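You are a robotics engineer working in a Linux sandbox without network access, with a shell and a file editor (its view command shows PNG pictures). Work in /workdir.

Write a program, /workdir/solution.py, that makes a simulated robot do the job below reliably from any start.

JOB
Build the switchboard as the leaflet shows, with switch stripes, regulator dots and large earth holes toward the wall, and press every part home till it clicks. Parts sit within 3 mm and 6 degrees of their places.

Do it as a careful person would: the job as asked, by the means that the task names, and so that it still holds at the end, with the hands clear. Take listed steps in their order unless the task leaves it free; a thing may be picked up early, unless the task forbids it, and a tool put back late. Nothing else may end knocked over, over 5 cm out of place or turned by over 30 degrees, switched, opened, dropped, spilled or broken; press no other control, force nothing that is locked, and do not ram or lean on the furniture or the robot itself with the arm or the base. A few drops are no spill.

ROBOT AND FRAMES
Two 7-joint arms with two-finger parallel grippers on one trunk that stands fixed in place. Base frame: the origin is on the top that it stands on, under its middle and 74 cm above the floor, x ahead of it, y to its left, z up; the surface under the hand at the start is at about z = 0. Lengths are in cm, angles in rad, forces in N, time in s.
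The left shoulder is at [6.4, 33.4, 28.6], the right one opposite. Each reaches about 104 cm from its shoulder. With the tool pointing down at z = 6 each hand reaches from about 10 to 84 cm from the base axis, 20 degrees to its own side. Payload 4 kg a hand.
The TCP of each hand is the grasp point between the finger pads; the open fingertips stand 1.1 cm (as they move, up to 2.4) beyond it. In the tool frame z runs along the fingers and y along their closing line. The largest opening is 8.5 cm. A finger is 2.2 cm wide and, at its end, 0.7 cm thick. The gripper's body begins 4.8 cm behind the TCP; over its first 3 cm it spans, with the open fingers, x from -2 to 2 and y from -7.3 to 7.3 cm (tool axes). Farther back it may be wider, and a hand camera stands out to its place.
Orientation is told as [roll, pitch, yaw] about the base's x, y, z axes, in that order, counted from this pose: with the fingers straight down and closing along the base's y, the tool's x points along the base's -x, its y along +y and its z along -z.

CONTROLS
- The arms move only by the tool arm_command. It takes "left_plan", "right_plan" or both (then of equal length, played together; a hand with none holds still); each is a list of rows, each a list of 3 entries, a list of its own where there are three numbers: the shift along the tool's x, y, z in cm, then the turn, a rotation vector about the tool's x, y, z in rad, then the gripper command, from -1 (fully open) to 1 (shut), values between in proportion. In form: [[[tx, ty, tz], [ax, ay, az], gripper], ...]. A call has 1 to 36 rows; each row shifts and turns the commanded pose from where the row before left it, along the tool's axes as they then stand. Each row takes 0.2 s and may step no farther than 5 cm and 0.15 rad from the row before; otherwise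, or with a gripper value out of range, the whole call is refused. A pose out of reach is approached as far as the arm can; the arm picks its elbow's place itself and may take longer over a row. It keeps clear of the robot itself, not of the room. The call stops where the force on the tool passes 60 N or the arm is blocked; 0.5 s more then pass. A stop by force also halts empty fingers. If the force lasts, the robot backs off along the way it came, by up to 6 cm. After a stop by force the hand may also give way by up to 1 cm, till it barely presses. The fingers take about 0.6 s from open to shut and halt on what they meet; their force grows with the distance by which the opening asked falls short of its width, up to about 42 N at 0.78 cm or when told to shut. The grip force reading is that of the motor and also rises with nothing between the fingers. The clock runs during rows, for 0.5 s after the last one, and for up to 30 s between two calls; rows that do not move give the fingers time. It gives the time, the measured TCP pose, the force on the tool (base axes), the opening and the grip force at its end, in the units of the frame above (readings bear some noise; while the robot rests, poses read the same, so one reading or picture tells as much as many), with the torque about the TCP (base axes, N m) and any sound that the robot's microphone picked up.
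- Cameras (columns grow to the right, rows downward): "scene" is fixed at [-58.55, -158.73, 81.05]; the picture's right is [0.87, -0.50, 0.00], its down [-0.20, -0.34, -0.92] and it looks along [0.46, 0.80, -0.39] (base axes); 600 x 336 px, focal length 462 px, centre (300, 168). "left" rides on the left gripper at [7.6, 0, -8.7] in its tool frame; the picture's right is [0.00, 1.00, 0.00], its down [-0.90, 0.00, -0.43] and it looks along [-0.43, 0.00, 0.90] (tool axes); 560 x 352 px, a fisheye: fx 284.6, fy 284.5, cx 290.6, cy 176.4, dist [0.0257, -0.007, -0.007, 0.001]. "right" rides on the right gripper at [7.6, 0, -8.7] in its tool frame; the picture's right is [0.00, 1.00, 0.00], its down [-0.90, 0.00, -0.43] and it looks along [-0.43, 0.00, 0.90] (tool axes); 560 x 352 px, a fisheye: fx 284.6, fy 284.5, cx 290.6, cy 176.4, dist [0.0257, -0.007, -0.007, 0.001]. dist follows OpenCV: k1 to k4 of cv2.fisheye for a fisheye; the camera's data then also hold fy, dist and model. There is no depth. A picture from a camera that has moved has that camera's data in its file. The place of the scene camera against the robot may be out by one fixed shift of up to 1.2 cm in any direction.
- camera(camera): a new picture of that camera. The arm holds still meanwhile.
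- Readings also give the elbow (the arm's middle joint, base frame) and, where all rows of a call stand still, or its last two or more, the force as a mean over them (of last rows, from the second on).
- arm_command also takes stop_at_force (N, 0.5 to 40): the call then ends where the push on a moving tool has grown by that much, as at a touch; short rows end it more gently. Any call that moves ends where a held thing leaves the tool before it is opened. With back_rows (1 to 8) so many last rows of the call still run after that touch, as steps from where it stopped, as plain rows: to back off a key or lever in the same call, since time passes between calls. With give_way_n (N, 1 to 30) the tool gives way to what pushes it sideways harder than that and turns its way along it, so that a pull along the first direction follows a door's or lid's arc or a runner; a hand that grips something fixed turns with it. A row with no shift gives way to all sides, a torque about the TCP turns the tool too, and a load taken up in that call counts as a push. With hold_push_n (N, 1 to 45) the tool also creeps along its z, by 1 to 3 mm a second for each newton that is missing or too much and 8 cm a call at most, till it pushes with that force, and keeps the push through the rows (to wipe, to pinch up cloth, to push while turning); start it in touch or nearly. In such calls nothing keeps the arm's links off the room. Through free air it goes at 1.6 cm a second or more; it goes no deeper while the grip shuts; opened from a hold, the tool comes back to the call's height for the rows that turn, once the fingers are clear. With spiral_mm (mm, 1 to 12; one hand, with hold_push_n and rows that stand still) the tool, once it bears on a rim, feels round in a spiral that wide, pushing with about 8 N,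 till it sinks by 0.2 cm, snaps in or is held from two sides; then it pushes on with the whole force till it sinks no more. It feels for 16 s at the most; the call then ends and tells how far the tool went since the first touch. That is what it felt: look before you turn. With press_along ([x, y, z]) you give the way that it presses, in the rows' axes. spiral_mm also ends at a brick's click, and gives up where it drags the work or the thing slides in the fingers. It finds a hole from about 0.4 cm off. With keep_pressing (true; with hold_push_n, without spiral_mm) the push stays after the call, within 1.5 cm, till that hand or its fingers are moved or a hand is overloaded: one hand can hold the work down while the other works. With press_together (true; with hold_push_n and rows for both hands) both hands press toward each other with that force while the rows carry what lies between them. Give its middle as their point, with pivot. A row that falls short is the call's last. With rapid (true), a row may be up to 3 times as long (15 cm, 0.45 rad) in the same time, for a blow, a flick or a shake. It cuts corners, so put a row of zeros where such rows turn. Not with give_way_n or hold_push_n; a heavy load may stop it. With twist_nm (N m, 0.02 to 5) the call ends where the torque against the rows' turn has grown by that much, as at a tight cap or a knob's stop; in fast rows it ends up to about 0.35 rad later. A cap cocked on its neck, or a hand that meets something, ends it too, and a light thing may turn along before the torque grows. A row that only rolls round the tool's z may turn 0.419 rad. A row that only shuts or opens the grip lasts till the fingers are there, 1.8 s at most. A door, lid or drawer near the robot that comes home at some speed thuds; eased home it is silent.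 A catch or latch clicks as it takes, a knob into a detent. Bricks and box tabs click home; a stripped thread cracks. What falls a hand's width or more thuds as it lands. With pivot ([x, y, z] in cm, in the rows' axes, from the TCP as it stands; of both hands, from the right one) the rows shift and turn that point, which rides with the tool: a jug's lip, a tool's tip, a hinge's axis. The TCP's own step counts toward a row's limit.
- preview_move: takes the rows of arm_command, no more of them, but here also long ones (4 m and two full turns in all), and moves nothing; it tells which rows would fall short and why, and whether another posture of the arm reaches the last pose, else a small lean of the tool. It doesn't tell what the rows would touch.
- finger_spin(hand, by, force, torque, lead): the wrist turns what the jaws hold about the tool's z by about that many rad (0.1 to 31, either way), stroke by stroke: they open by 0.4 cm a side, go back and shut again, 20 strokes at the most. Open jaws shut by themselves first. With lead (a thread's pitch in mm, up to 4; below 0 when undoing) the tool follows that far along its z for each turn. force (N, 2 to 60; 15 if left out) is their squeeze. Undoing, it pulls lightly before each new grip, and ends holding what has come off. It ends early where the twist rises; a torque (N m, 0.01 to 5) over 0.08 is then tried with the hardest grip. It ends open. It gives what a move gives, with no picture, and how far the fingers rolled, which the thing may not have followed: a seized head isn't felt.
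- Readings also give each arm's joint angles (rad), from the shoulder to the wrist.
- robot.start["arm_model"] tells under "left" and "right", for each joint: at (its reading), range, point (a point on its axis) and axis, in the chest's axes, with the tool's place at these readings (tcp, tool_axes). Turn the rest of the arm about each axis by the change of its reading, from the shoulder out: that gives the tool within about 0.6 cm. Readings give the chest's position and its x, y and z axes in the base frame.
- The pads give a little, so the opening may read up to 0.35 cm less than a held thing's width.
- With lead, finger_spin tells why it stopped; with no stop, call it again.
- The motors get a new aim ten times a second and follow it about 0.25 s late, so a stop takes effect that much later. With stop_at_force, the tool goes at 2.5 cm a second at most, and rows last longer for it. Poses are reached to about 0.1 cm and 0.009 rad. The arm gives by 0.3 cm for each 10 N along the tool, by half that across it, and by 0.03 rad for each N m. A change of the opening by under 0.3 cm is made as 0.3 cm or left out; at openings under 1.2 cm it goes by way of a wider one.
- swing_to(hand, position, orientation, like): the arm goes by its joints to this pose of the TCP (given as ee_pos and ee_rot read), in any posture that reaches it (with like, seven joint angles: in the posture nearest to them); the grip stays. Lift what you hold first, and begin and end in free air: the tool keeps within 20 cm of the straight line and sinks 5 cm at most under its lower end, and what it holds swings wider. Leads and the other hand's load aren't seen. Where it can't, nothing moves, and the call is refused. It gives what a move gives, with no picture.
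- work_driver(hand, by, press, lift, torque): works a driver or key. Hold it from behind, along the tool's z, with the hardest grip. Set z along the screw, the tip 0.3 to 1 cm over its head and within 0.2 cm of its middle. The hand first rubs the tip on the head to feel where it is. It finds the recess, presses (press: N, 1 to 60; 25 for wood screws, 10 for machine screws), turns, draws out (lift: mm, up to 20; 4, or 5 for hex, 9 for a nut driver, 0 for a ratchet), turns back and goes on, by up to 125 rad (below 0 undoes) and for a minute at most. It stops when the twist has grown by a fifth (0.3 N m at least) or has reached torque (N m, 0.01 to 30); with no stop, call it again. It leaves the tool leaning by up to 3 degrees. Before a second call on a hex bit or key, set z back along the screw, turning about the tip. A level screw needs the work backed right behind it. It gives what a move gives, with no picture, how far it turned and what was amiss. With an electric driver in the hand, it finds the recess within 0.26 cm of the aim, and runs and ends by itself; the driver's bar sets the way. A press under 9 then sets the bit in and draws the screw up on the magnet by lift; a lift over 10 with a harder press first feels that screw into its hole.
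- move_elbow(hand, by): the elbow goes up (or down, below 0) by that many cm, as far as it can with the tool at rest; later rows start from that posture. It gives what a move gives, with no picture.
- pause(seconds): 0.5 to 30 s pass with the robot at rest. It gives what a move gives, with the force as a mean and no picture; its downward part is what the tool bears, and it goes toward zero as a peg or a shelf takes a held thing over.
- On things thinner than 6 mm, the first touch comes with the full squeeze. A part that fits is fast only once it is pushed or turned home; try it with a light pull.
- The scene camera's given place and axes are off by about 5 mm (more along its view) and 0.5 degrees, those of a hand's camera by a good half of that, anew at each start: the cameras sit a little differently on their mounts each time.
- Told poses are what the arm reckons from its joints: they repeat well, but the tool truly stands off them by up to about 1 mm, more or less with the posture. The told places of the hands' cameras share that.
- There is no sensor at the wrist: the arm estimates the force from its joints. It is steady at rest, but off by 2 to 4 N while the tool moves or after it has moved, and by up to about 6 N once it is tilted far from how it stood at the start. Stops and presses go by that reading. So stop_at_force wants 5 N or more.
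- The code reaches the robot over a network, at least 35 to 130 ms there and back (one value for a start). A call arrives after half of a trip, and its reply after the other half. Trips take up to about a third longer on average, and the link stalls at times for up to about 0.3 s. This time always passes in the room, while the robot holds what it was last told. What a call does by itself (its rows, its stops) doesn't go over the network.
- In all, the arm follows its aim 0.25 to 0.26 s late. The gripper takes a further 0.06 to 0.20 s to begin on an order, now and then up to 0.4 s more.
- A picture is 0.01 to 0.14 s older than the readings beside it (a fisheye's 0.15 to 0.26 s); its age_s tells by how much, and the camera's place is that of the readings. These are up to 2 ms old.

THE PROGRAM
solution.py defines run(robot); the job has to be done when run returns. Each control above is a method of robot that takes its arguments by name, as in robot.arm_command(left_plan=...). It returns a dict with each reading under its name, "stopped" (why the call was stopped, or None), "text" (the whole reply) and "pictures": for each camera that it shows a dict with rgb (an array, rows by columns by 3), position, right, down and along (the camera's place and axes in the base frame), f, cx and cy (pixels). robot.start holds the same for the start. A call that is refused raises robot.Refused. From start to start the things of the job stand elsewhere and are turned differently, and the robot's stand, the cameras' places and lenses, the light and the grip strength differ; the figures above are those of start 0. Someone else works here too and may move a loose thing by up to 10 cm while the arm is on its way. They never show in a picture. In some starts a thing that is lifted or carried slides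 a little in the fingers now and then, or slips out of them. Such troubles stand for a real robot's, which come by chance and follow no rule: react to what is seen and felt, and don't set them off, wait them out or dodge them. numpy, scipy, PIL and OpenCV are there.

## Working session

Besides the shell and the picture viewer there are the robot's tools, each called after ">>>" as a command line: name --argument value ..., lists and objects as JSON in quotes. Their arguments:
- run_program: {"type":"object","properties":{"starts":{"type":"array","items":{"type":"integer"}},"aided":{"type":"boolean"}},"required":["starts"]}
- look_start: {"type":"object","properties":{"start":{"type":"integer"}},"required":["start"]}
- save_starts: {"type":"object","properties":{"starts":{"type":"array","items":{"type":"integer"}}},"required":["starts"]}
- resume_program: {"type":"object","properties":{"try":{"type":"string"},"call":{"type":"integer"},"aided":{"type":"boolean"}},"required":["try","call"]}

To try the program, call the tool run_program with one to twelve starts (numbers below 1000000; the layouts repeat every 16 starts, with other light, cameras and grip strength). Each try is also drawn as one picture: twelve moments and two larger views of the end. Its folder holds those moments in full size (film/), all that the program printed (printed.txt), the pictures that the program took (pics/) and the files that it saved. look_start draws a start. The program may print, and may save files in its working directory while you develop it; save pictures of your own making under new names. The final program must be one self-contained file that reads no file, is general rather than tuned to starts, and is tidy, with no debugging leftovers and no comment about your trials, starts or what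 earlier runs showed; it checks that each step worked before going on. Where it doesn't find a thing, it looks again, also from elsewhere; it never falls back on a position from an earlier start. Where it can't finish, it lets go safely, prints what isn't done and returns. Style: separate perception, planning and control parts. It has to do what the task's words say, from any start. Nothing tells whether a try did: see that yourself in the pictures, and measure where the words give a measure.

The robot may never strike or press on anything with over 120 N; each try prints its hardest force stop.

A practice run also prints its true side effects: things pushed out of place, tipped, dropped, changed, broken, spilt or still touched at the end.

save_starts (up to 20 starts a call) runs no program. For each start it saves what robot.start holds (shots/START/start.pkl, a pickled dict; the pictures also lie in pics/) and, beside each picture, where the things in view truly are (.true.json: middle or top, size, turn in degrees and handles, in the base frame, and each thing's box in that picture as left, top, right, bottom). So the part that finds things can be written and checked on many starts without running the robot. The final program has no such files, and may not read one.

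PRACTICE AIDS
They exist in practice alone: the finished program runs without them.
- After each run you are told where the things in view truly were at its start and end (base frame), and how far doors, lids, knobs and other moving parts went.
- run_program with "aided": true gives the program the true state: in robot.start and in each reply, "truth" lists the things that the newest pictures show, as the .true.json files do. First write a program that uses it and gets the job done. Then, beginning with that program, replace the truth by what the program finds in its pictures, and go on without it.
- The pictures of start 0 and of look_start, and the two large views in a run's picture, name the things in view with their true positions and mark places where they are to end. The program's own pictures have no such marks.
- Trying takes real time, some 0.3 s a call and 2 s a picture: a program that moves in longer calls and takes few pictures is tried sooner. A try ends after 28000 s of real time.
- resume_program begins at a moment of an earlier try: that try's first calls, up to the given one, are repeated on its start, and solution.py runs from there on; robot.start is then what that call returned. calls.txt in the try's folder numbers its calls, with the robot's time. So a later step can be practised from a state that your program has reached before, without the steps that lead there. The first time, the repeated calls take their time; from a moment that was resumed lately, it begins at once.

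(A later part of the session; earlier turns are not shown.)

View /workdir/runs/002_start1/pics/000_scene.png

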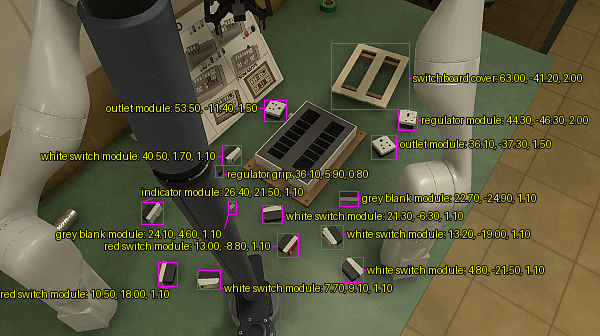

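View /workdir/runs/002_start1/pics/000_left.png

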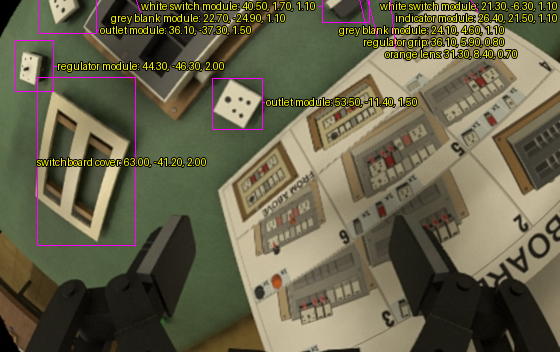

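View /workdir/v/m0.png

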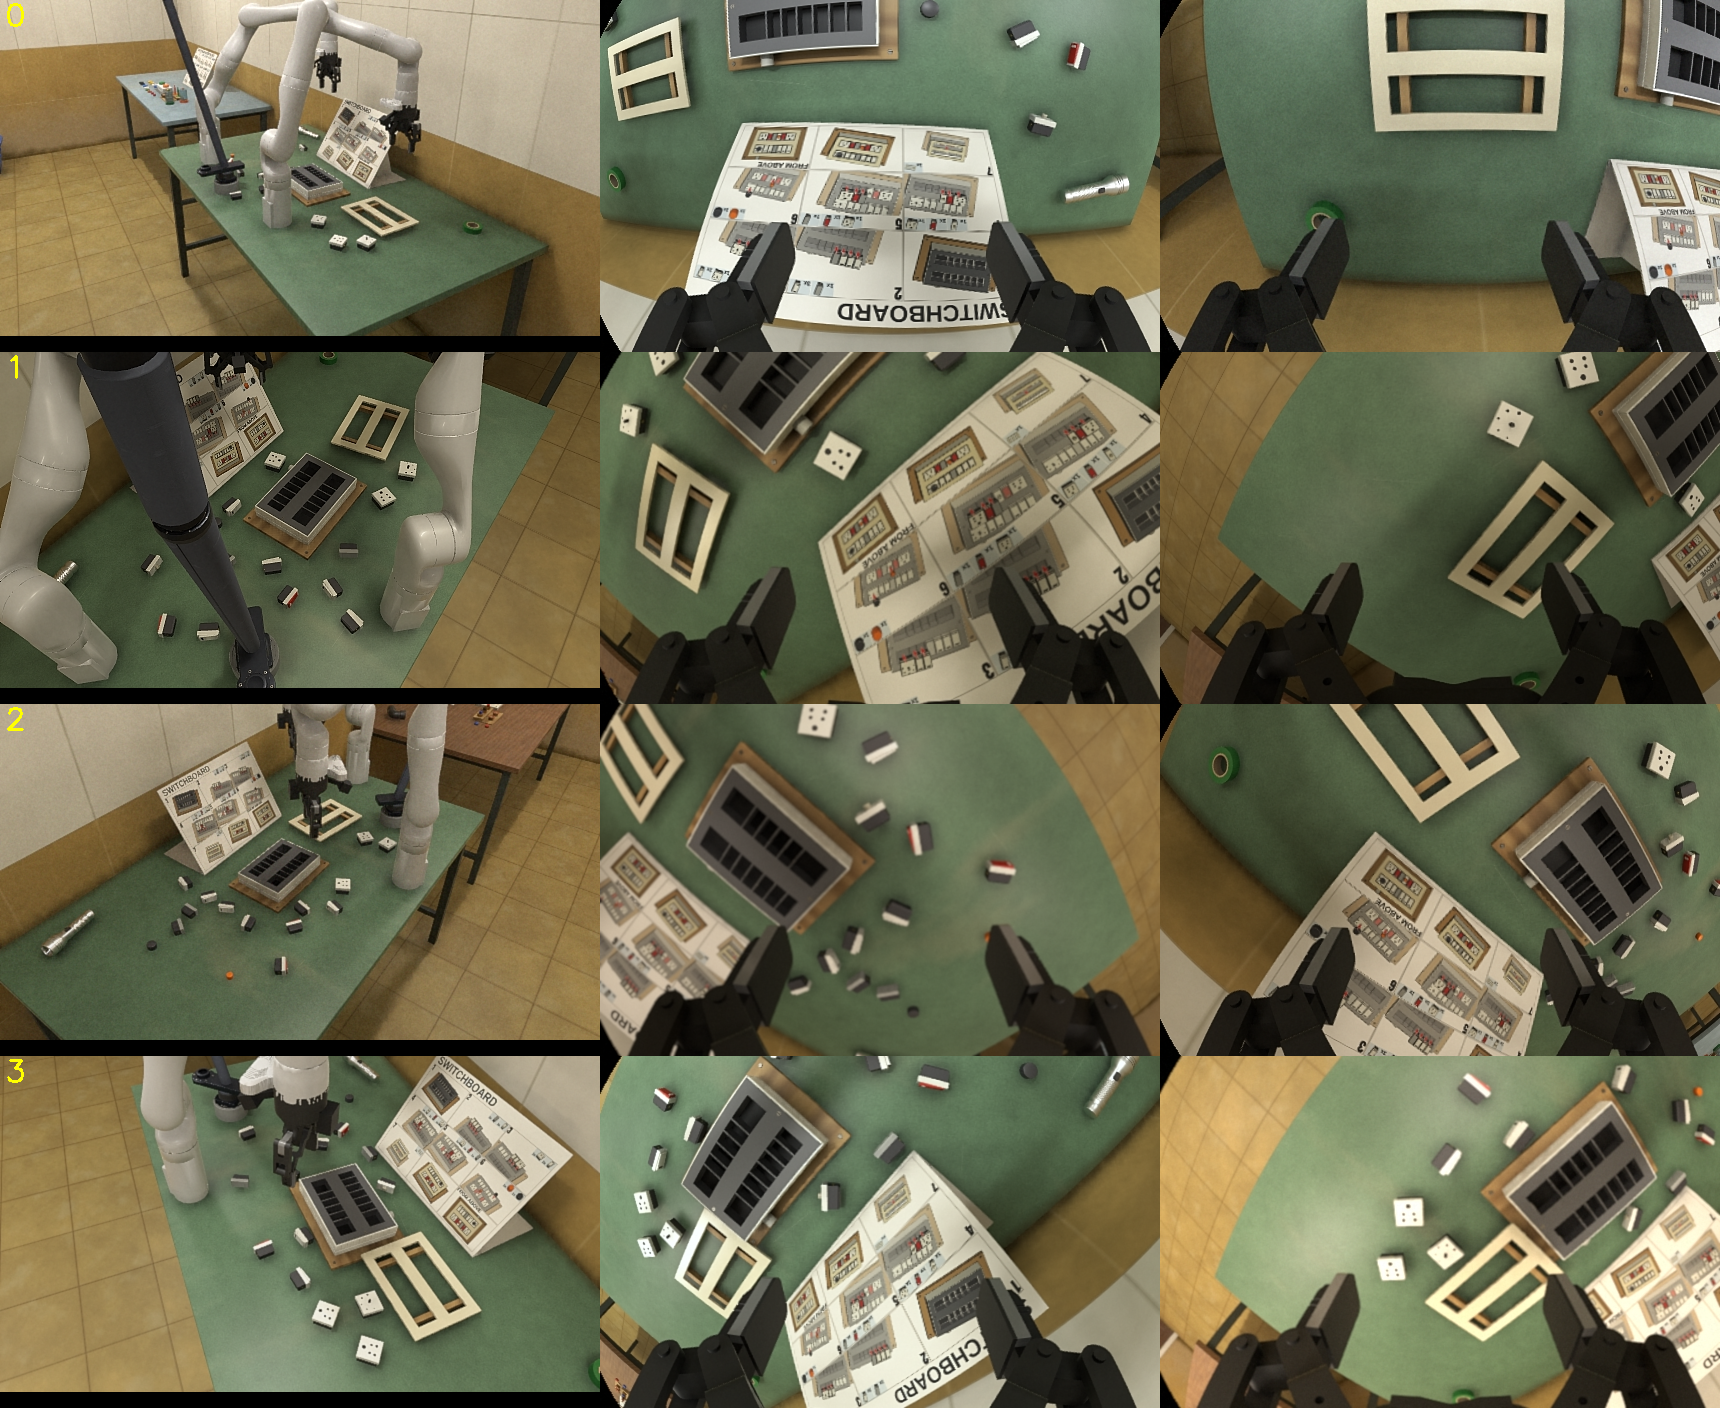

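View /workdir/v/m1.png

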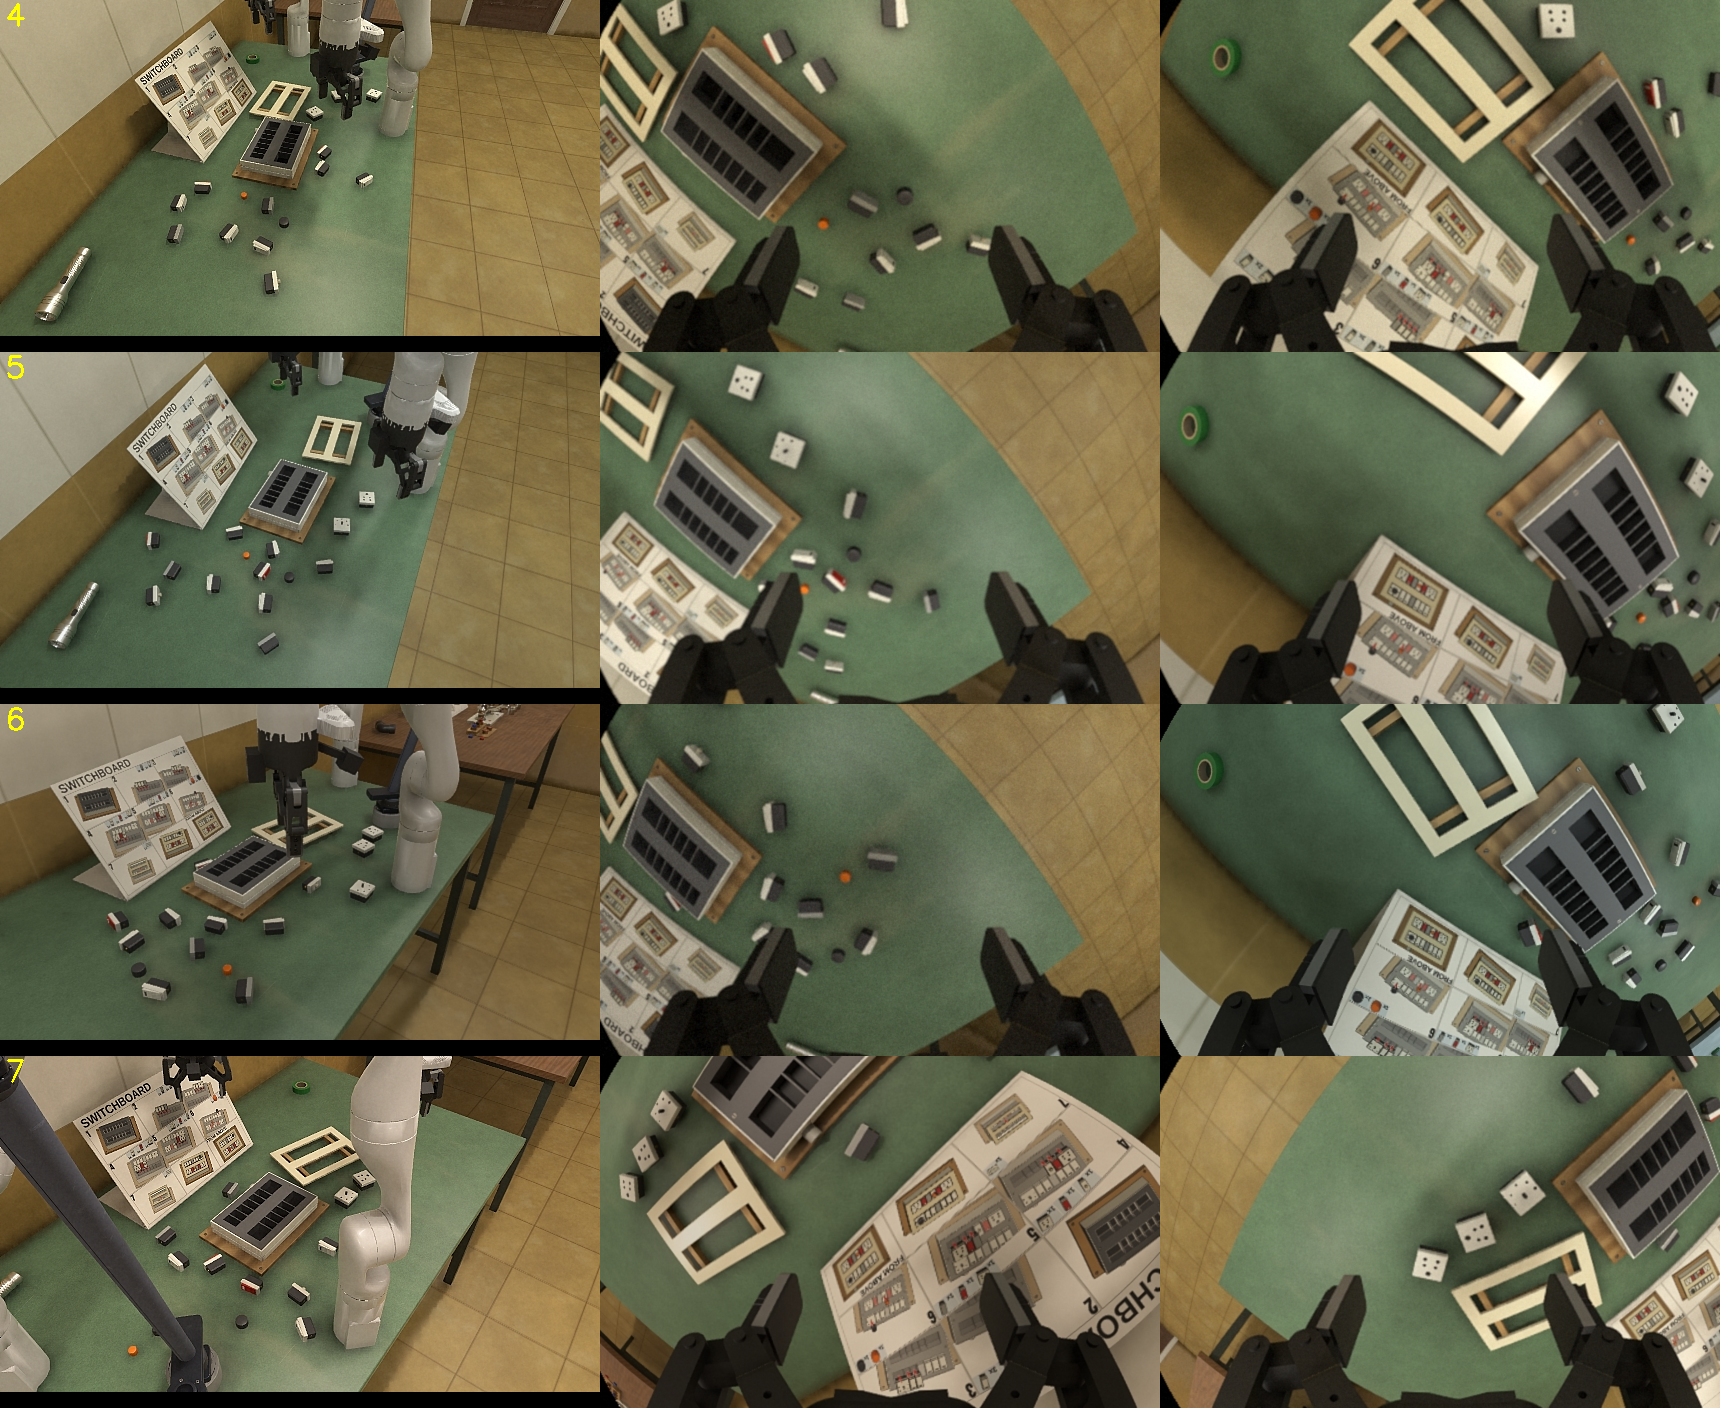

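View /workdir/v/m2.png

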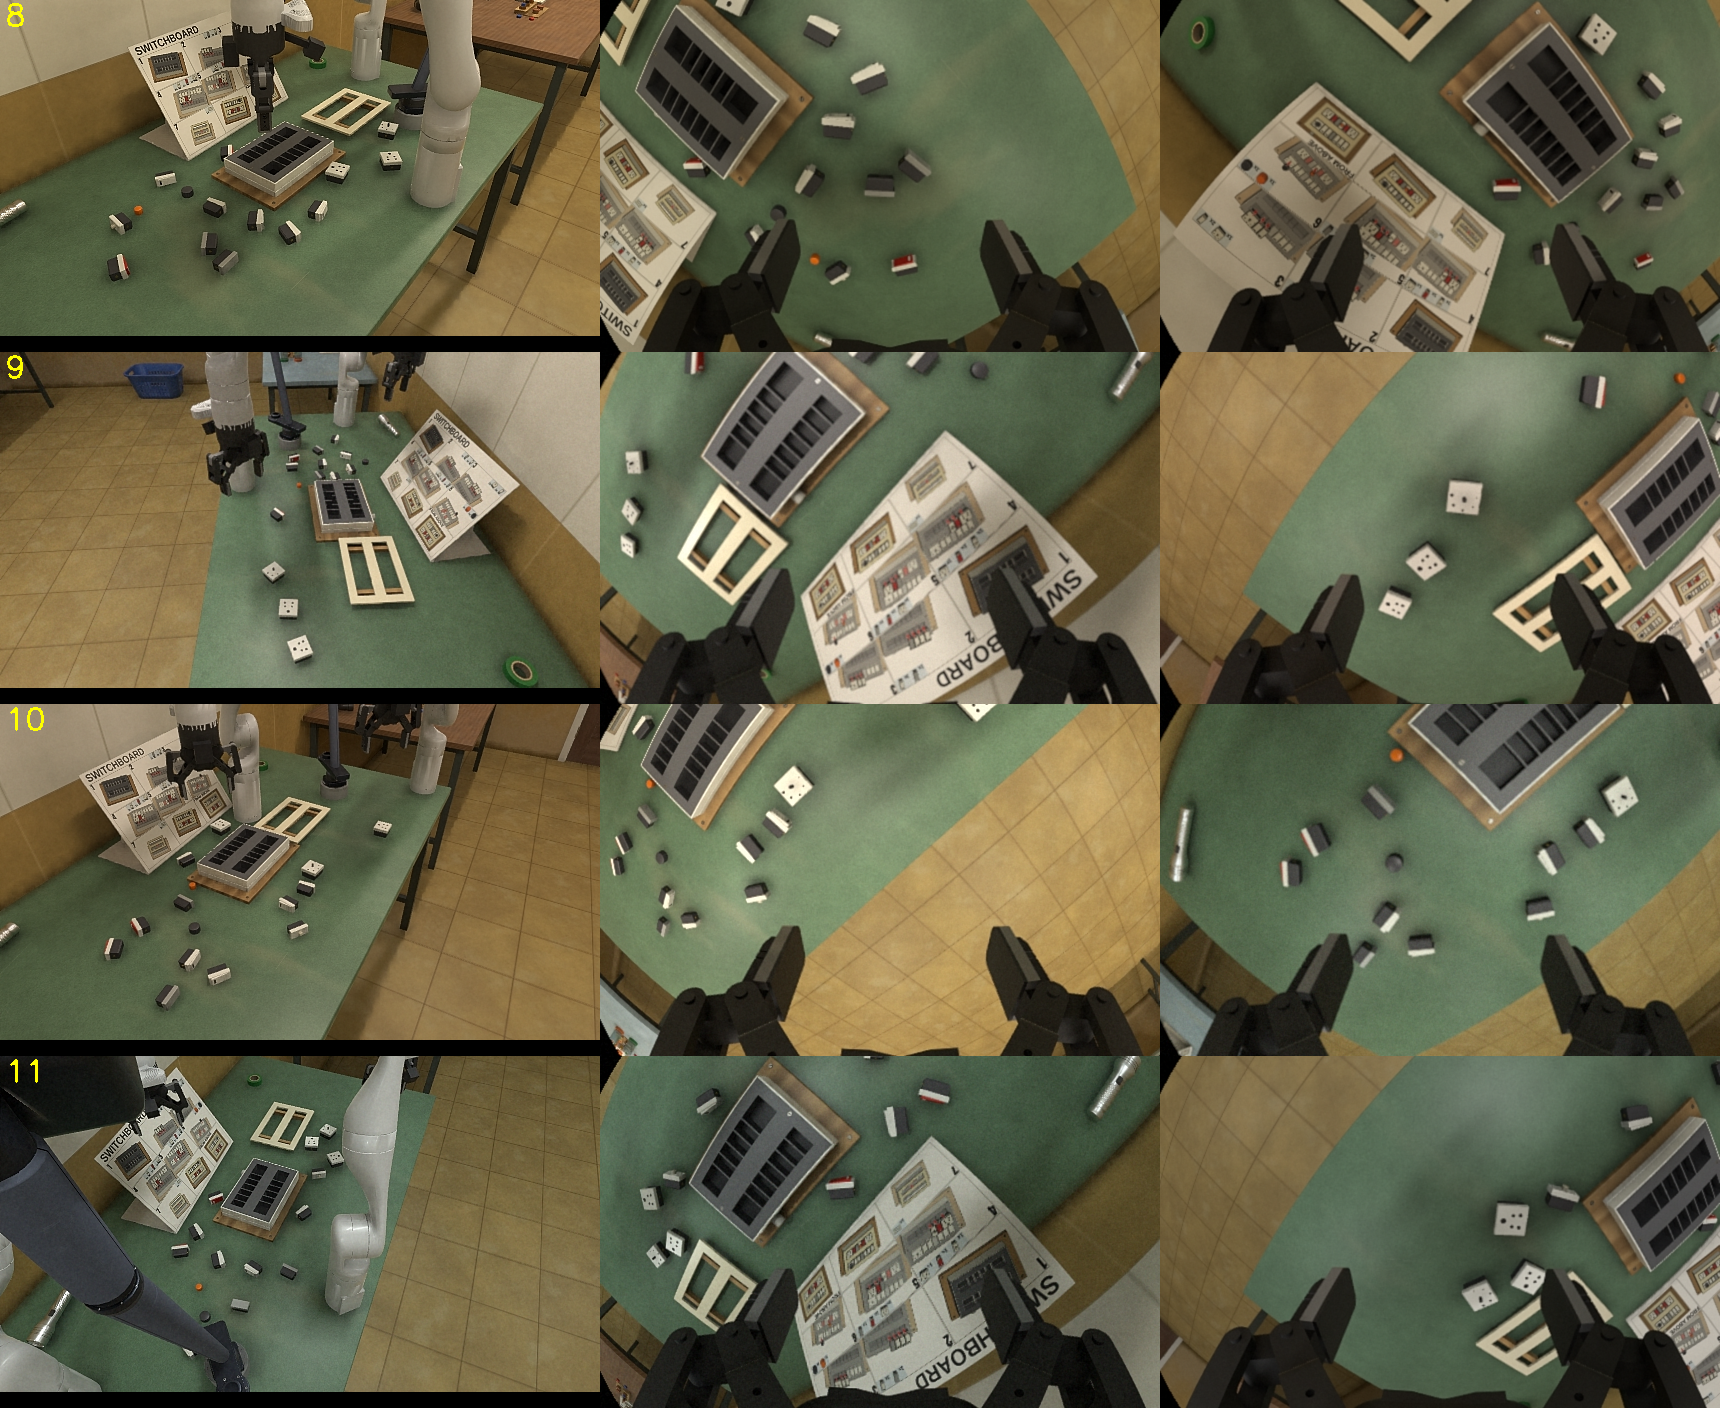

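View /workdir/v/m3.png

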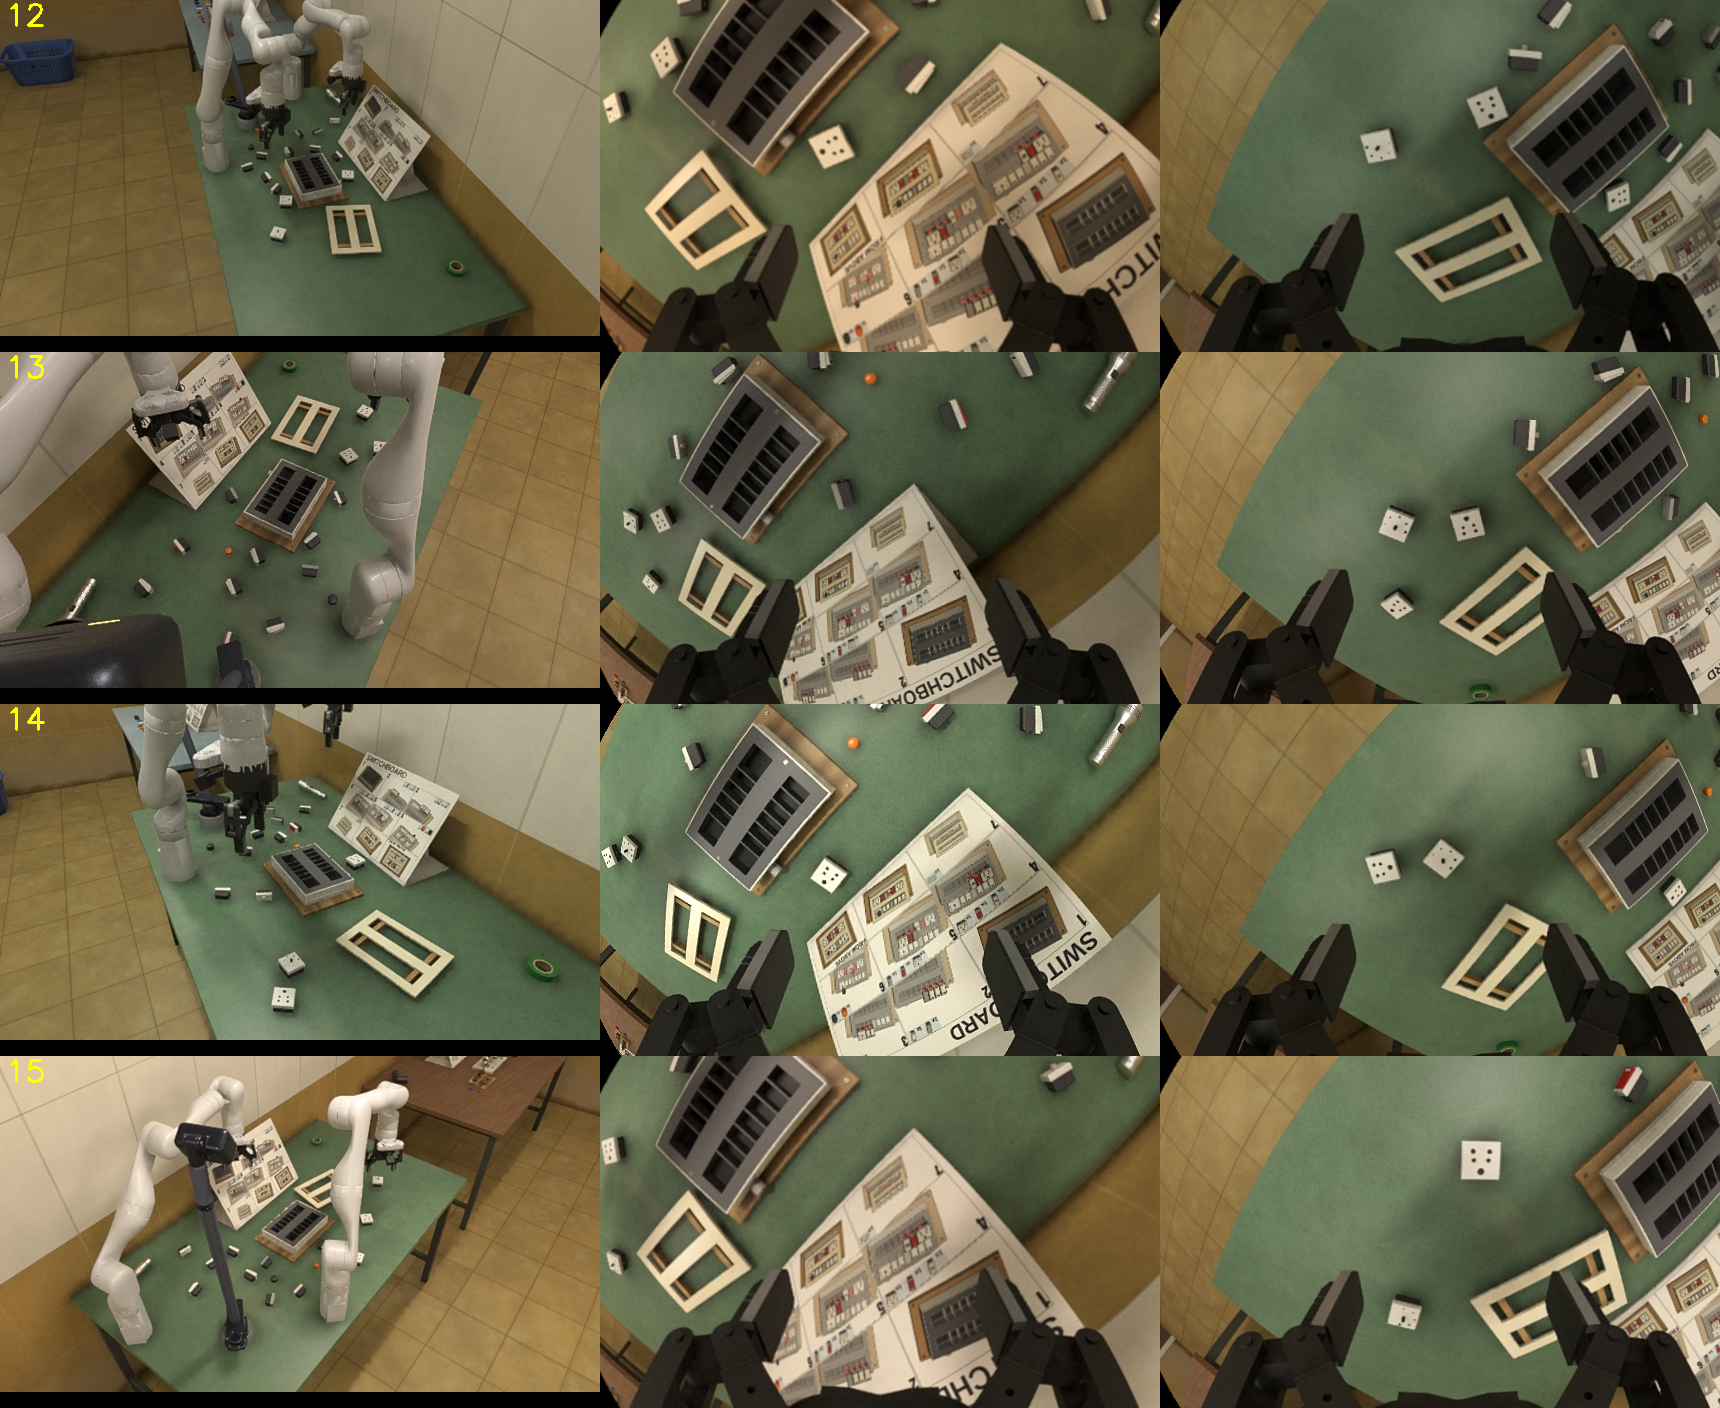

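```bash
cd /workdir; cat > tab.py <<'E'
import json,glob,numpy as np
import matplotlib
E
python3 -c "import matplotlib" ; python3 -c "import sklearn"; python3 -c "import torch"; python3 -c "import numba"; python3 -c "import mujoco"; rm tab.py
python3 - <<'E'
import json,glob,numpy as np
for s in range(16):
    T={}
    for c in ['scene','left','right']:
        for t in json.load(open(f'shots/{s}/pics/000_{c}.true.json'))['things']:
            T[(t['name'],tuple(t['centre']))]=t
    print('==',s,len(T))
    print('; '.join(f"{t['name'].replace(' module','').replace('switch','sw')} {t['centre'][0]:.0f},{t['centre'][1]:.0f} y{t['yaw']:.0f} t{t['tilt']}" for k,t in sorted(T.items())))
E
```

```text
== 0 16
grey blank 10,11 y-9 t86; grey blank 13,-20 y64 t86; indicator 49,24 y-10 t86; orange lens 16,32 y74 t0; outlet 15,-57 y33 t0; outlet 17,-43 y133 t0; red sw 11,25 y143 t86; red sw 37,30 y78 t86; regulator grip 32,4 y74 t0; regulator 22,-62 y-71 t0; swboard cover 37,-50 y-89 t0; white sw 0,-9 y-97 t86; white sw 12,-9 y168 t86; white sw 18,4 y98 t86; white sw 25,14 y-51 t86; white sw 35,19 y-150 t86
== 1 16
grey blank 23,-25 y-11 t86; grey blank 24,5 y39 t86; indicator 26,22 y57 t86; orange lens 31,8 y127 t0; outlet 36,-37 y-70 t0; outlet 54,-11 y148 t0; red sw 10,18 y-103 t86; red sw 13,-9 y45 t86; regulator grip 36,6 y35 t0; regulator 44,-46 y157 t0; swboard cover 63,-41 y-35 t0; white sw 5,-22 y118 t86; white sw 8,9 y-8 t86; white sw 13,-19 y-69 t86; white sw 21,-6 y180 t86; white sw 40,2 y41 t86
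== 2 16
grey blank 75,38 y44 t86; grey blank 78,44 y14 t86; indicator 41,42 y31 t86; orange lens 64,62 y-88 t0; outlet 14,11 y-173 t0; outlet 28,34 y-104 t0; red sw 45,48 y101 t86; red sw 50,62 y-8 t86; regulator grip 85,49 y-129 t0; regulator 7,16 y34 t0; swboard cover 26,-2 y-145 t0; white sw 32,43 y-155 t86; white sw 58,45 y153 t86; white sw 64,37 y-110 t86; white sw 69,32 y-79 t86; white sw 76,25 y-155 t86
== 3 16
grey blank 17,-26 y108 t86; grey blank 45,-2 y48 t86; indicator 53,-12 y86 t86; orange lens 26,1 y48 t0; outlet 52,-53 y91 t0; outlet 63,-57 y94 t0; red sw 32,-43 y-40 t86; red sw 34,5 y167 t86; regulator grip 31,20 y65 t0; regulator 59,-47 y132 t0; swboard cover 68,-38 y-43 t0; white sw 10,-8 y-37 t86; white sw 28,-18 y70 t86; white sw 31,-4 y-77 t86; white sw 40,-36 y54 t86; white sw 43,-47 y-127 t86
== 4 16
grey blank 59,44 y-32 t86; grey blank 83,40 y-31 t86; indicator 68,64 y-20 t86; orange lens 63,37 y16 t0; outlet 0,15 y116 t0; outlet 26,14 y-83 t0; red sw 34,33 y113 t86; red sw 72,28 y57 t86; regulator grip 57,50 y163 t0; regulator 12,9 y-104 t0; swboard cover 32,1 y-138 t0; white sw 30,49 y-87 t86; white sw 38,38 y118 t86; white sw 65,54 y-149 t86; white sw 71,46 y-59 t86; white sw 79,30 y-36 t86
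== 5 16
grey blank 67,66 y104 t86; grey blank 84,37 y140 t86; indicator 90,43 y-9 t86; orange lens 64,40 y-42 t0; outlet -0,15 y118 t0; outlet 25,34 y154 t0; red sw 62,46 y-51 t86; red sw 87,25 y167 t86; regulator grip 56,50 y170 t0; regulator 36,41 y154 t0; swboard cover 22,5 y-127 t0; white sw 46,51 y72 t86; white sw 57,41 y-11 t86; white sw 64,55 y153 t86; white sw 65,31 y80 t86; white sw 75,45 y159 t86
== 6 16
grey blank 50,62 y-8 t86; grey blank 58,49 y-177 t86; indicator 31,31 y-48 t86; orange lens 53,56 y87 t0; outlet 8,10 y-151 t0; outlet 14,17 y123 t0; red sw 58,18 y-64 t86; red sw 76,38 y-149 t86; regulator grip 70,53 y-52 t0; regulator 20,37 y46 t0; swboard cover 30,3 y-148 t0; white sw 42,45 y87 t86; white sw 55,42 y60 t86; white sw 65,39 y35 t86; white sw 66,59 y-118 t86; white sw 72,45 y137 t86
== 7 16
grey blank 37,7 y-133 t86; grey blank 51,-9 y58 t86; indicator 15,-22 y131 t86; orange lens 7,12 y133 t0; outlet 49,-45 y-159 t0; outlet 54,-52 y-105 t0; red sw 19,-12 y-38 t86; red sw 26,-4 y-150 t86; regulator grip 10,-10 y54 t0; regulator 43,-39 y133 t0; swboard cover 62,-35 y-63 t0; white sw 7,-23 y-82 t86; white sw 12,7 y77 t86; white sw 25,15 y-145 t86; white sw 28,-32 y-44 t86; white sw 29,4 y-53 t86
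== 8 16
grey blank 52,49 y-40 t86; grey blank 55,44 y177 t86; indicator 74,36 y-141 t86; orange lens 71,31 y160 t0; outlet 12,21 y179 t0; outlet 26,24 y-121 t0; red sw 52,12 y1 t86; red sw 72,48 y18 t86; regulator grip 61,26 y101 t0; regulator 9,7 y-29 t0; swboard cover 18,-6 y-134 t0; white sw 32,36 y-32 t86; white sw 39,43 y22 t86; white sw 46,38 y-7 t86; white sw 55,33 y52 t86; white sw 66,21 y-75 t86
== 9 16
grey blank 13,3 y-101 t86; grey blank 25,-11 y64 t86; indicator 32,0 y52 t86; orange lens 23,-20 y7 t0; outlet 55,-62 y-141 t0; outlet 64,-67 y152 t0; red sw 9,-8 y156 t86; red sw 28,-38 y-96 t86; regulator grip 33,9 y-171 t0; regulator 44,-56 y-97 t0; swboard cover 64,-36 y-46 t0; white sw 13,15 y-156 t86; white sw 13,-14 y-45 t86; white sw 21,-4 y-137 t86; white sw 24,8 y104 t86; white sw 30,-8 y50 t86
== 10 16
grey blank 44,-57 y-49 t86; grey blank 71,-63 y-128 t86; indicator 62,-33 y-168 t86; orange lens 38,-54 y22 t0; outlet 13,-43 y-54 t0; outlet 29,5 y136 t0; red sw 50,-68 y109 t86; red sw 55,-74 y78 t86; regulator grip 54,-56 y-36 t0; regulator 42,-22 y-51 t0; swboard cover 15,-20 y133 t0; white sw 26,-55 y28 t86; white sw 48,-26 y-45 t86; white sw 52,-32 y125 t86; white sw 63,-58 y-129 t86; white sw 69,-52 y-172 t86
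== 11 16
grey blank 13,-7 y-35 t0; grey blank 18,-22 y129 t86; indicator 48,-45 y-13 t86; orange lens 23,1 y-177 t0; outlet 51,-53 y178 t0; outlet 62,-49 y-118 t0; red sw 36,3 y166 t86; red sw 51,-11 y4 t86; regulator grip 14,2 y48 t0; regulator 65,-57 y30 t0; swboard cover 74,-43 y-43 t0; white sw 8,7 y-73 t86; white sw 22,-14 y-59 t86; white sw 29,-6 y84 t86; white sw 35,-34 y-162 t86; white sw 41,-2 y98 t86
== 12 16
grey blank 26,2 y51 t86; grey blank 33,7 y154 t86; indicator 36,-36 y-2 t86; orange lens 7,-4 y177 t0; outlet 43,-41 y-66 t0; outlet 58,-17 y-157 t0; red sw 20,-20 y-78 t86; red sw 38,-5 y-75 t86; regulator grip 12,-16 y-6 t0; regulator 49,-57 y-80 t0; swboard cover 70,-43 y-60 t0; white sw 19,-30 y-34 t86; white sw 29,-12 y46 t86; white sw 29,-32 y-125 t86; white sw 36,20 y113 t86; white sw 49,-6 y-129 t86
== 13 16
grey blank 22,-25 y157 t86; grey blank 53,-9 y103 t86; indicator 42,-40 y-89 t86; orange lens 35,-4 y130 t0; outlet 57,-49 y105 t0; outlet 74,-62 y-141 t0; red sw 10,0 y-118 t86; red sw 40,8 y-66 t86; regulator grip 13,-28 y-3 t0; regulator 57,-60 y66 t0; swboard cover 75,-40 y-40 t0; white sw 10,-12 y0 t86; white sw 24,-4 y-82 t86; white sw 30,20 y120 t86; white sw 31,-12 y-87 t86; white sw 31,-28 y-155 t86
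== 14 16
grey blank 17,15 y94 t86; grey blank 24,7 y84 t86; indicator 36,-37 y110 t86; orange lens 37,-8 y151 t0; outlet 53,-69 y12 t0; outlet 58,-13 y-129 t0; red sw 20,-5 y-36 t86; red sw 32,4 y49 t86; regulator grip 8,-17 y23 t0; regulator 51,-60 y50 t0; swboard cover 73,-48 y-30 t0; white sw 11,3 y-83 t86; white sw 21,-17 y-86 t86; white sw 24,-40 y-77 t86; white sw 29,-5 y-128 t86; white sw 31,19 y-87 t86
== 15 16
grey blank 12,-12 y76 t86; grey blank 30,-12 y-127 t86; indicator 40,19 y37 t86; orange lens 26,-30 y41 t0; outlet 27,-46 y-28 t0; outlet 47,-54 y-90 t0; red sw 15,-22 y-135 t86; red sw 36,-34 y60 t86; regulator grip 22,-14 y-179 t0; regulator 71,-65 y-17 t0; swboard cover 69,-41 y-59 t0; white sw 19,-33 y154 t86; white sw 20,15 y-125 t86; white sw 24,-5 y137 t86; white sw 32,8 y-145 t86; white sw 37,1 y137 t86Traceback (most recent call last):
  File "<string>", line 1, in <module>
    import matplotlib
ModuleNotFoundError: No module named 'matplotlib'
Traceback (most recent call last):
  File "<string>", line 1, in <module>
    import sklearn
ModuleNotFoundError: No module named 'sklearn'
Traceback (most recent call last):
  File "<string>", line 1, in <module>
    import torch
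ModuleNotFoundError: No module named 'torch'
Traceback (most recent call last):
  File "<string>", line 1, in <module>
    import numba
ModuleNotFoundError: No module named 'numba'
```

```bash
cd /workdir; mkdir -p dev; cat > dev/base.py <<'E'
import numpy as np, cv2, pickle, json, time
from scipy.spatial.transform import Rotation as Rot
R0=np.diag([-1.,1.,-1.])
def rot_of(rpy): return Rot.from_euler('xyz',rpy).as_matrix()@R0
def rpy_of(R): return Rot.from_matrix(R@R0).as_euler('xyz')
def unit(v):
    v=np.asarray(v,float); return v/np.linalg.norm(v)
def cam_axes(p): return np.array([p['right'],p['down'],p['along']],float)
def project(p,X):
    X=np.asarray(X,float); c=(X-np.asarray(p['position']))@cam_axes(p).T
    if p.get('model')=='fisheye':
        r=np.hypot(c[...,0],c[...,1]); th=np.arctan2(r,c[...,2]); k=p['dist']; t2=th*th
        d=th*(1+t2*(k[0]+t2*(k[1]+t2*(k[2]+t2*k[3])))); s=d/np.maximum(r,1e-9)
        return np.stack([p['cx']+p['f']*c[...,0]*s,p['cy']+p['fy']*c[...,1]*s],-1)
    return np.stack([p['cx']+p['f']*c[...,0]/c[...,2],p['cy']+p['f']*c[...,1]/c[...,2]],-1)
def rays(p,uv):
    uv=np.asarray(uv,float)
    if p.get('model')=='fisheye':
        x=(uv[...,0]-p['cx'])/p['f']; y=(uv[...,1]-p['cy'])/p['fy']; d=np.hypot(x,y); th=d.copy(); k=p['dist']
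        for _ in range(8):
            t2=th*th; th=d/(1+t2*(k[0]+t2*(k[1]+t2*(k[2]+t2*k[3]))))
        s=np.sin(th)/np.maximum(d,1e-9); c=np.stack([x*s,y*s,np.cos(th)],-1)
    else:
        c=np.stack([(uv[...,0]-p['cx'])/p['f'],(uv[...,1]-p['cy'])/p['f'],np.ones(uv.shape[:-1])],-1)
    return c@cam_axes(p)
def on_plane(p,uv,z):
    r=rays(p,uv); o=np.asarray(p['position']); return o+r*((z-o[2])/r[...,2])[...,None]
E
python3 - <<'E'
import sys; sys.path.insert(0,'dev')
from base import *
d=pickle.load(open('shots/0/start.pkl','rb')); p=d['pictures']['left']
print(on_plane(p,[[143,123],[388,130]],0.3))
print(on_plane(p,[[128,70],[298,60]],1))
print(on_plane(p,[[128,57],[277,45]],4))
s=d['pictures']['scene']
def tri(a,ua,b,ub):
    A=np.zeros((3,3));B=np.zeros(3)
    for p,u in((a,ua),(b,ub)):
        r=unit(rays(p,u));M=np.eye(3)-np.outer(r,r);A+=M;B+=M@p['position']
    return np.linalg.solve(A,B)
print(tri(p,[425,322],s,[347,95]))
for n in ['left','right','scene']:
    cv2.imwrite(f'v/{n}.png',cv2.resize(d['pictures'][n]['rgb'][:,:,::-1],None,fx=2.5,fy=2.5,interpolation=cv2.INTER_CUBIC))
E
```

```text
[[ 49.40633571 -28.18153091   0.3       ]
 [ 51.11047593  14.34316972   0.3       ]]
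[[ 39.74943626 -29.40101093   1.        ]
 [ 40.03487662  -1.05336622   1.        ]]
[[ 37.59517854 -27.3197795    4.        ]
 [ 37.76158713  -4.06533699   4.        ]]
[65.42388963 13.18080603 27.81947976]
```

View /workdir/v/left.png

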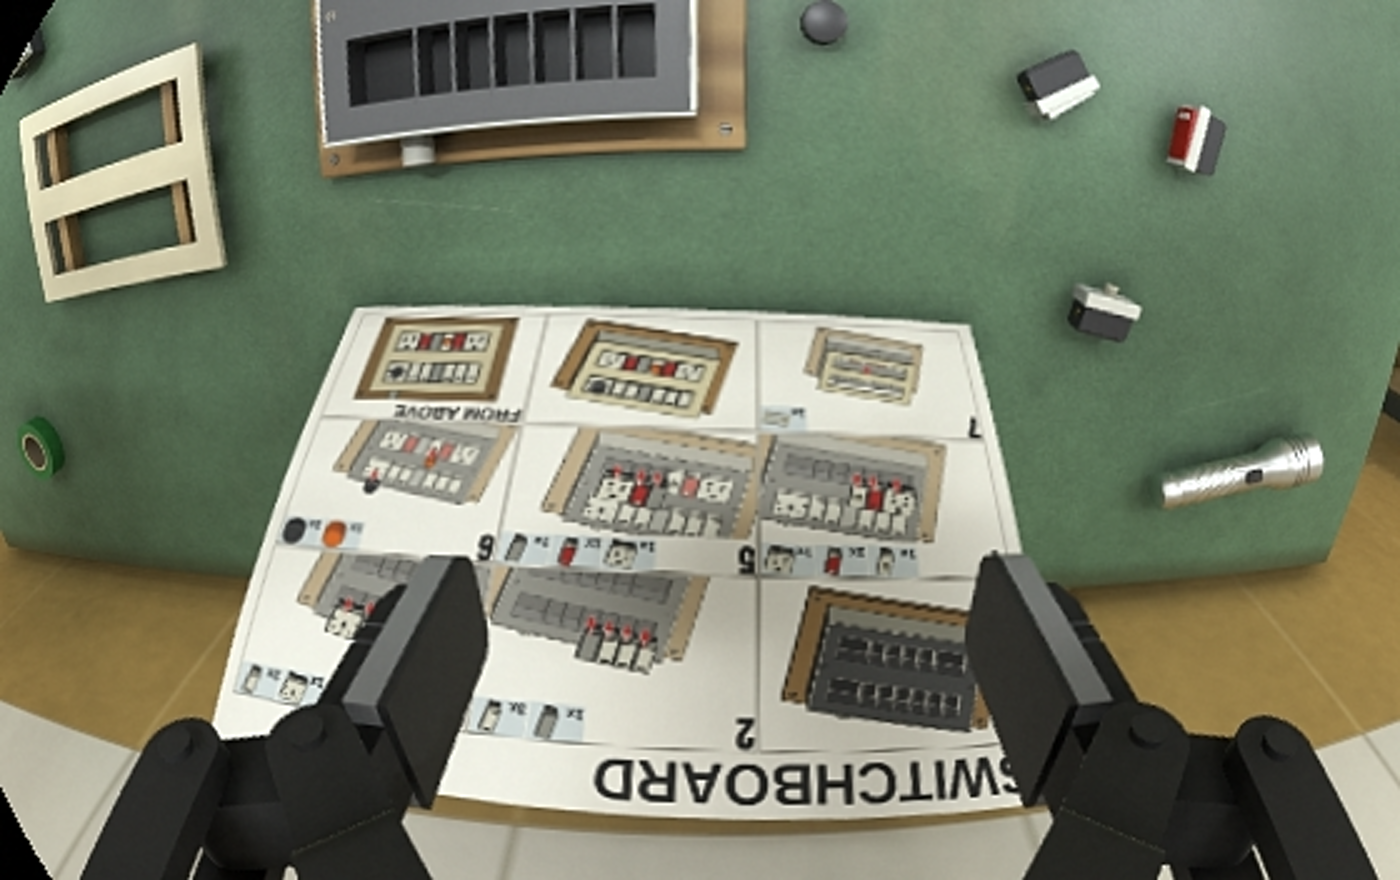

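```bash
cd /workdir; cat > dev/mv.py <<'E'
CAM_P=np.array([7.6,0,-8.7]); CAM_R=np.array([[0,1,0],[-.902,0,-.4314],[-.4314,0,.902]])
class Arm:
    def __init__(s,robot,side):
        s.r=robot; s.side=side; s.g=-1; s.take(robot.start)
    def take(s,rep):
        s.rep=rep; s.p=np.array(rep[s.side+'_ee_pos'],float); s.R=rot_of(rep[s.side+'_ee_rot']); return rep
    def rows(s,way,step=4.5,turn=0.14):
        p,R=s.p,s.R; out=[]
        for w in way:
            q=np.asarray(w[0],float); Q=R if w[1] is None else w[1]; g=s.g if len(w)<3 else w[2]
            rv=Rot.from_matrix(R.T@Q).as_rotvec(); n=int(max(1,np.ceil(np.linalg.norm(q-p)/step),np.ceil(np.linalg.norm(rv)/turn)))
            for i in range(n):
                out.append([list(map(float,R.T@(q-p)/(n-i))),list(map(float,rv/n)),float(g)]); p=p+(q-p)/(n-i); R=R@Rot.from_rotvec(rv/n).as_matrix()
            s.g=g
        return out
    def go(s,p,R=None,g=None,step=4.5,turn=0.14,**kw):
        rows=s.rows([(p,R) if g is None else (p,R,g)],step,turn)
        for i in range(0,len(rows),36):
            rep=s.take(s.r.arm_command(**{s.side+'_plan':rows[i:i+36]},**kw))
            if rep['stopped']: break
        print(s.side,'go',np.round(p,2),'->',s.p,np.round(rpy_of(s.R),3),'F',rep[s.side+'_ft_force'],'o',rep[s.side+'_opening'],rep['stopped'],'t',rep['t'])
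        return rep
    def grip(s,g):
        s.g=g; rep=s.take(s.r.arm_command(**{s.side+'_plan':[[[0,0,0],[0,0,0],float(g)]]})); print('grip',g,rep[s.side+'_opening'],rep[s.side+'_finger_force']); return rep
    def view(s,target,dist,along,down):
        along=unit(along); down=unit(down-along*(along@down)); C=np.array([np.cross(down,along),down,along])
        R=Rot.from_matrix(C.T@CAM_R).as_matrix(); p=np.asarray(target)-along*dist-R@CAM_P
        return p,R
    def shot(s,name,cam=None):
        cam=cam or s.side
        rep=s.r.camera(camera=cam); pickle.dump({k:v for k,v in rep.items()},open(name+'.pkl','wb')); return rep['pictures'][cam]
E
cat dev/base.py dev/mv.py > solution.py; cat >> solution.py <<'E'
def run(robot):
    L=Arm(robot,'left'); Rr=Arm(robot,'right')
    rep=L.go(L.p+[-8,0,0]); print(rep['text']); print(list(rep.keys()),list(rep['pictures'].keys()))
    a=np.array([49.4,-28.2,0.3]); b=np.array([51.1,14.3,0.3]); c=np.array([65.4,13.5,27.8])
    u=unit(b-a); v=c-b; v=v-u*(u@v); n=unit(np.cross(u,v)); n*=np.sign(n[0])
    for j,fv in enumerate([0.75,0.45,0.17]):
        for i,fu in enumerate([0.83,0.5,0.17][::1 if j%2==0 else -1]):
            t=a+(b-a)*fu+v*(fv+0.06)
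            p,R=L.view(t,17.5,n,unit(v))
            L.go(p,R); L.shot(f'leaf_{j}_{fu}')
    L.go(L.p+[-5,0,10]); 
    for i,(t,d) in enumerate([([31,-15,4],25),([31,-20,4],16),([31,-9,4],16)]):
        p,R=L.view(t,d,[0.1,0,-1],np.array([1.,0,0])); L.go(p,R); L.shot(f'board{i}')
    L.go([35,15,25],R0)
    for i,(t,d) in enumerate([([34.6,18.6,1],16),([49.3,23.9,1],16),([36.7,29.9,1],16),([32.1,3.6,1],17)]):
        p,R=L.view(t,d,[0.4,0,-1],np.array([1.,0,0])); L.go(p,R); L.shot(f'part{i}')
    L.go([35,15,25],R0)
    for i,(t,d) in enumerate([([37,-49.5,2],25),([22.3,-61.7,2],16),([14.8,-57,2],16)]):
        p,R=Rr.view(t,d,[0.3,0,-1],np.array([1.,0,0])); Rr.go(p,R); Rr.shot(f'rp{i}')
E
```

```text
(no output)
```

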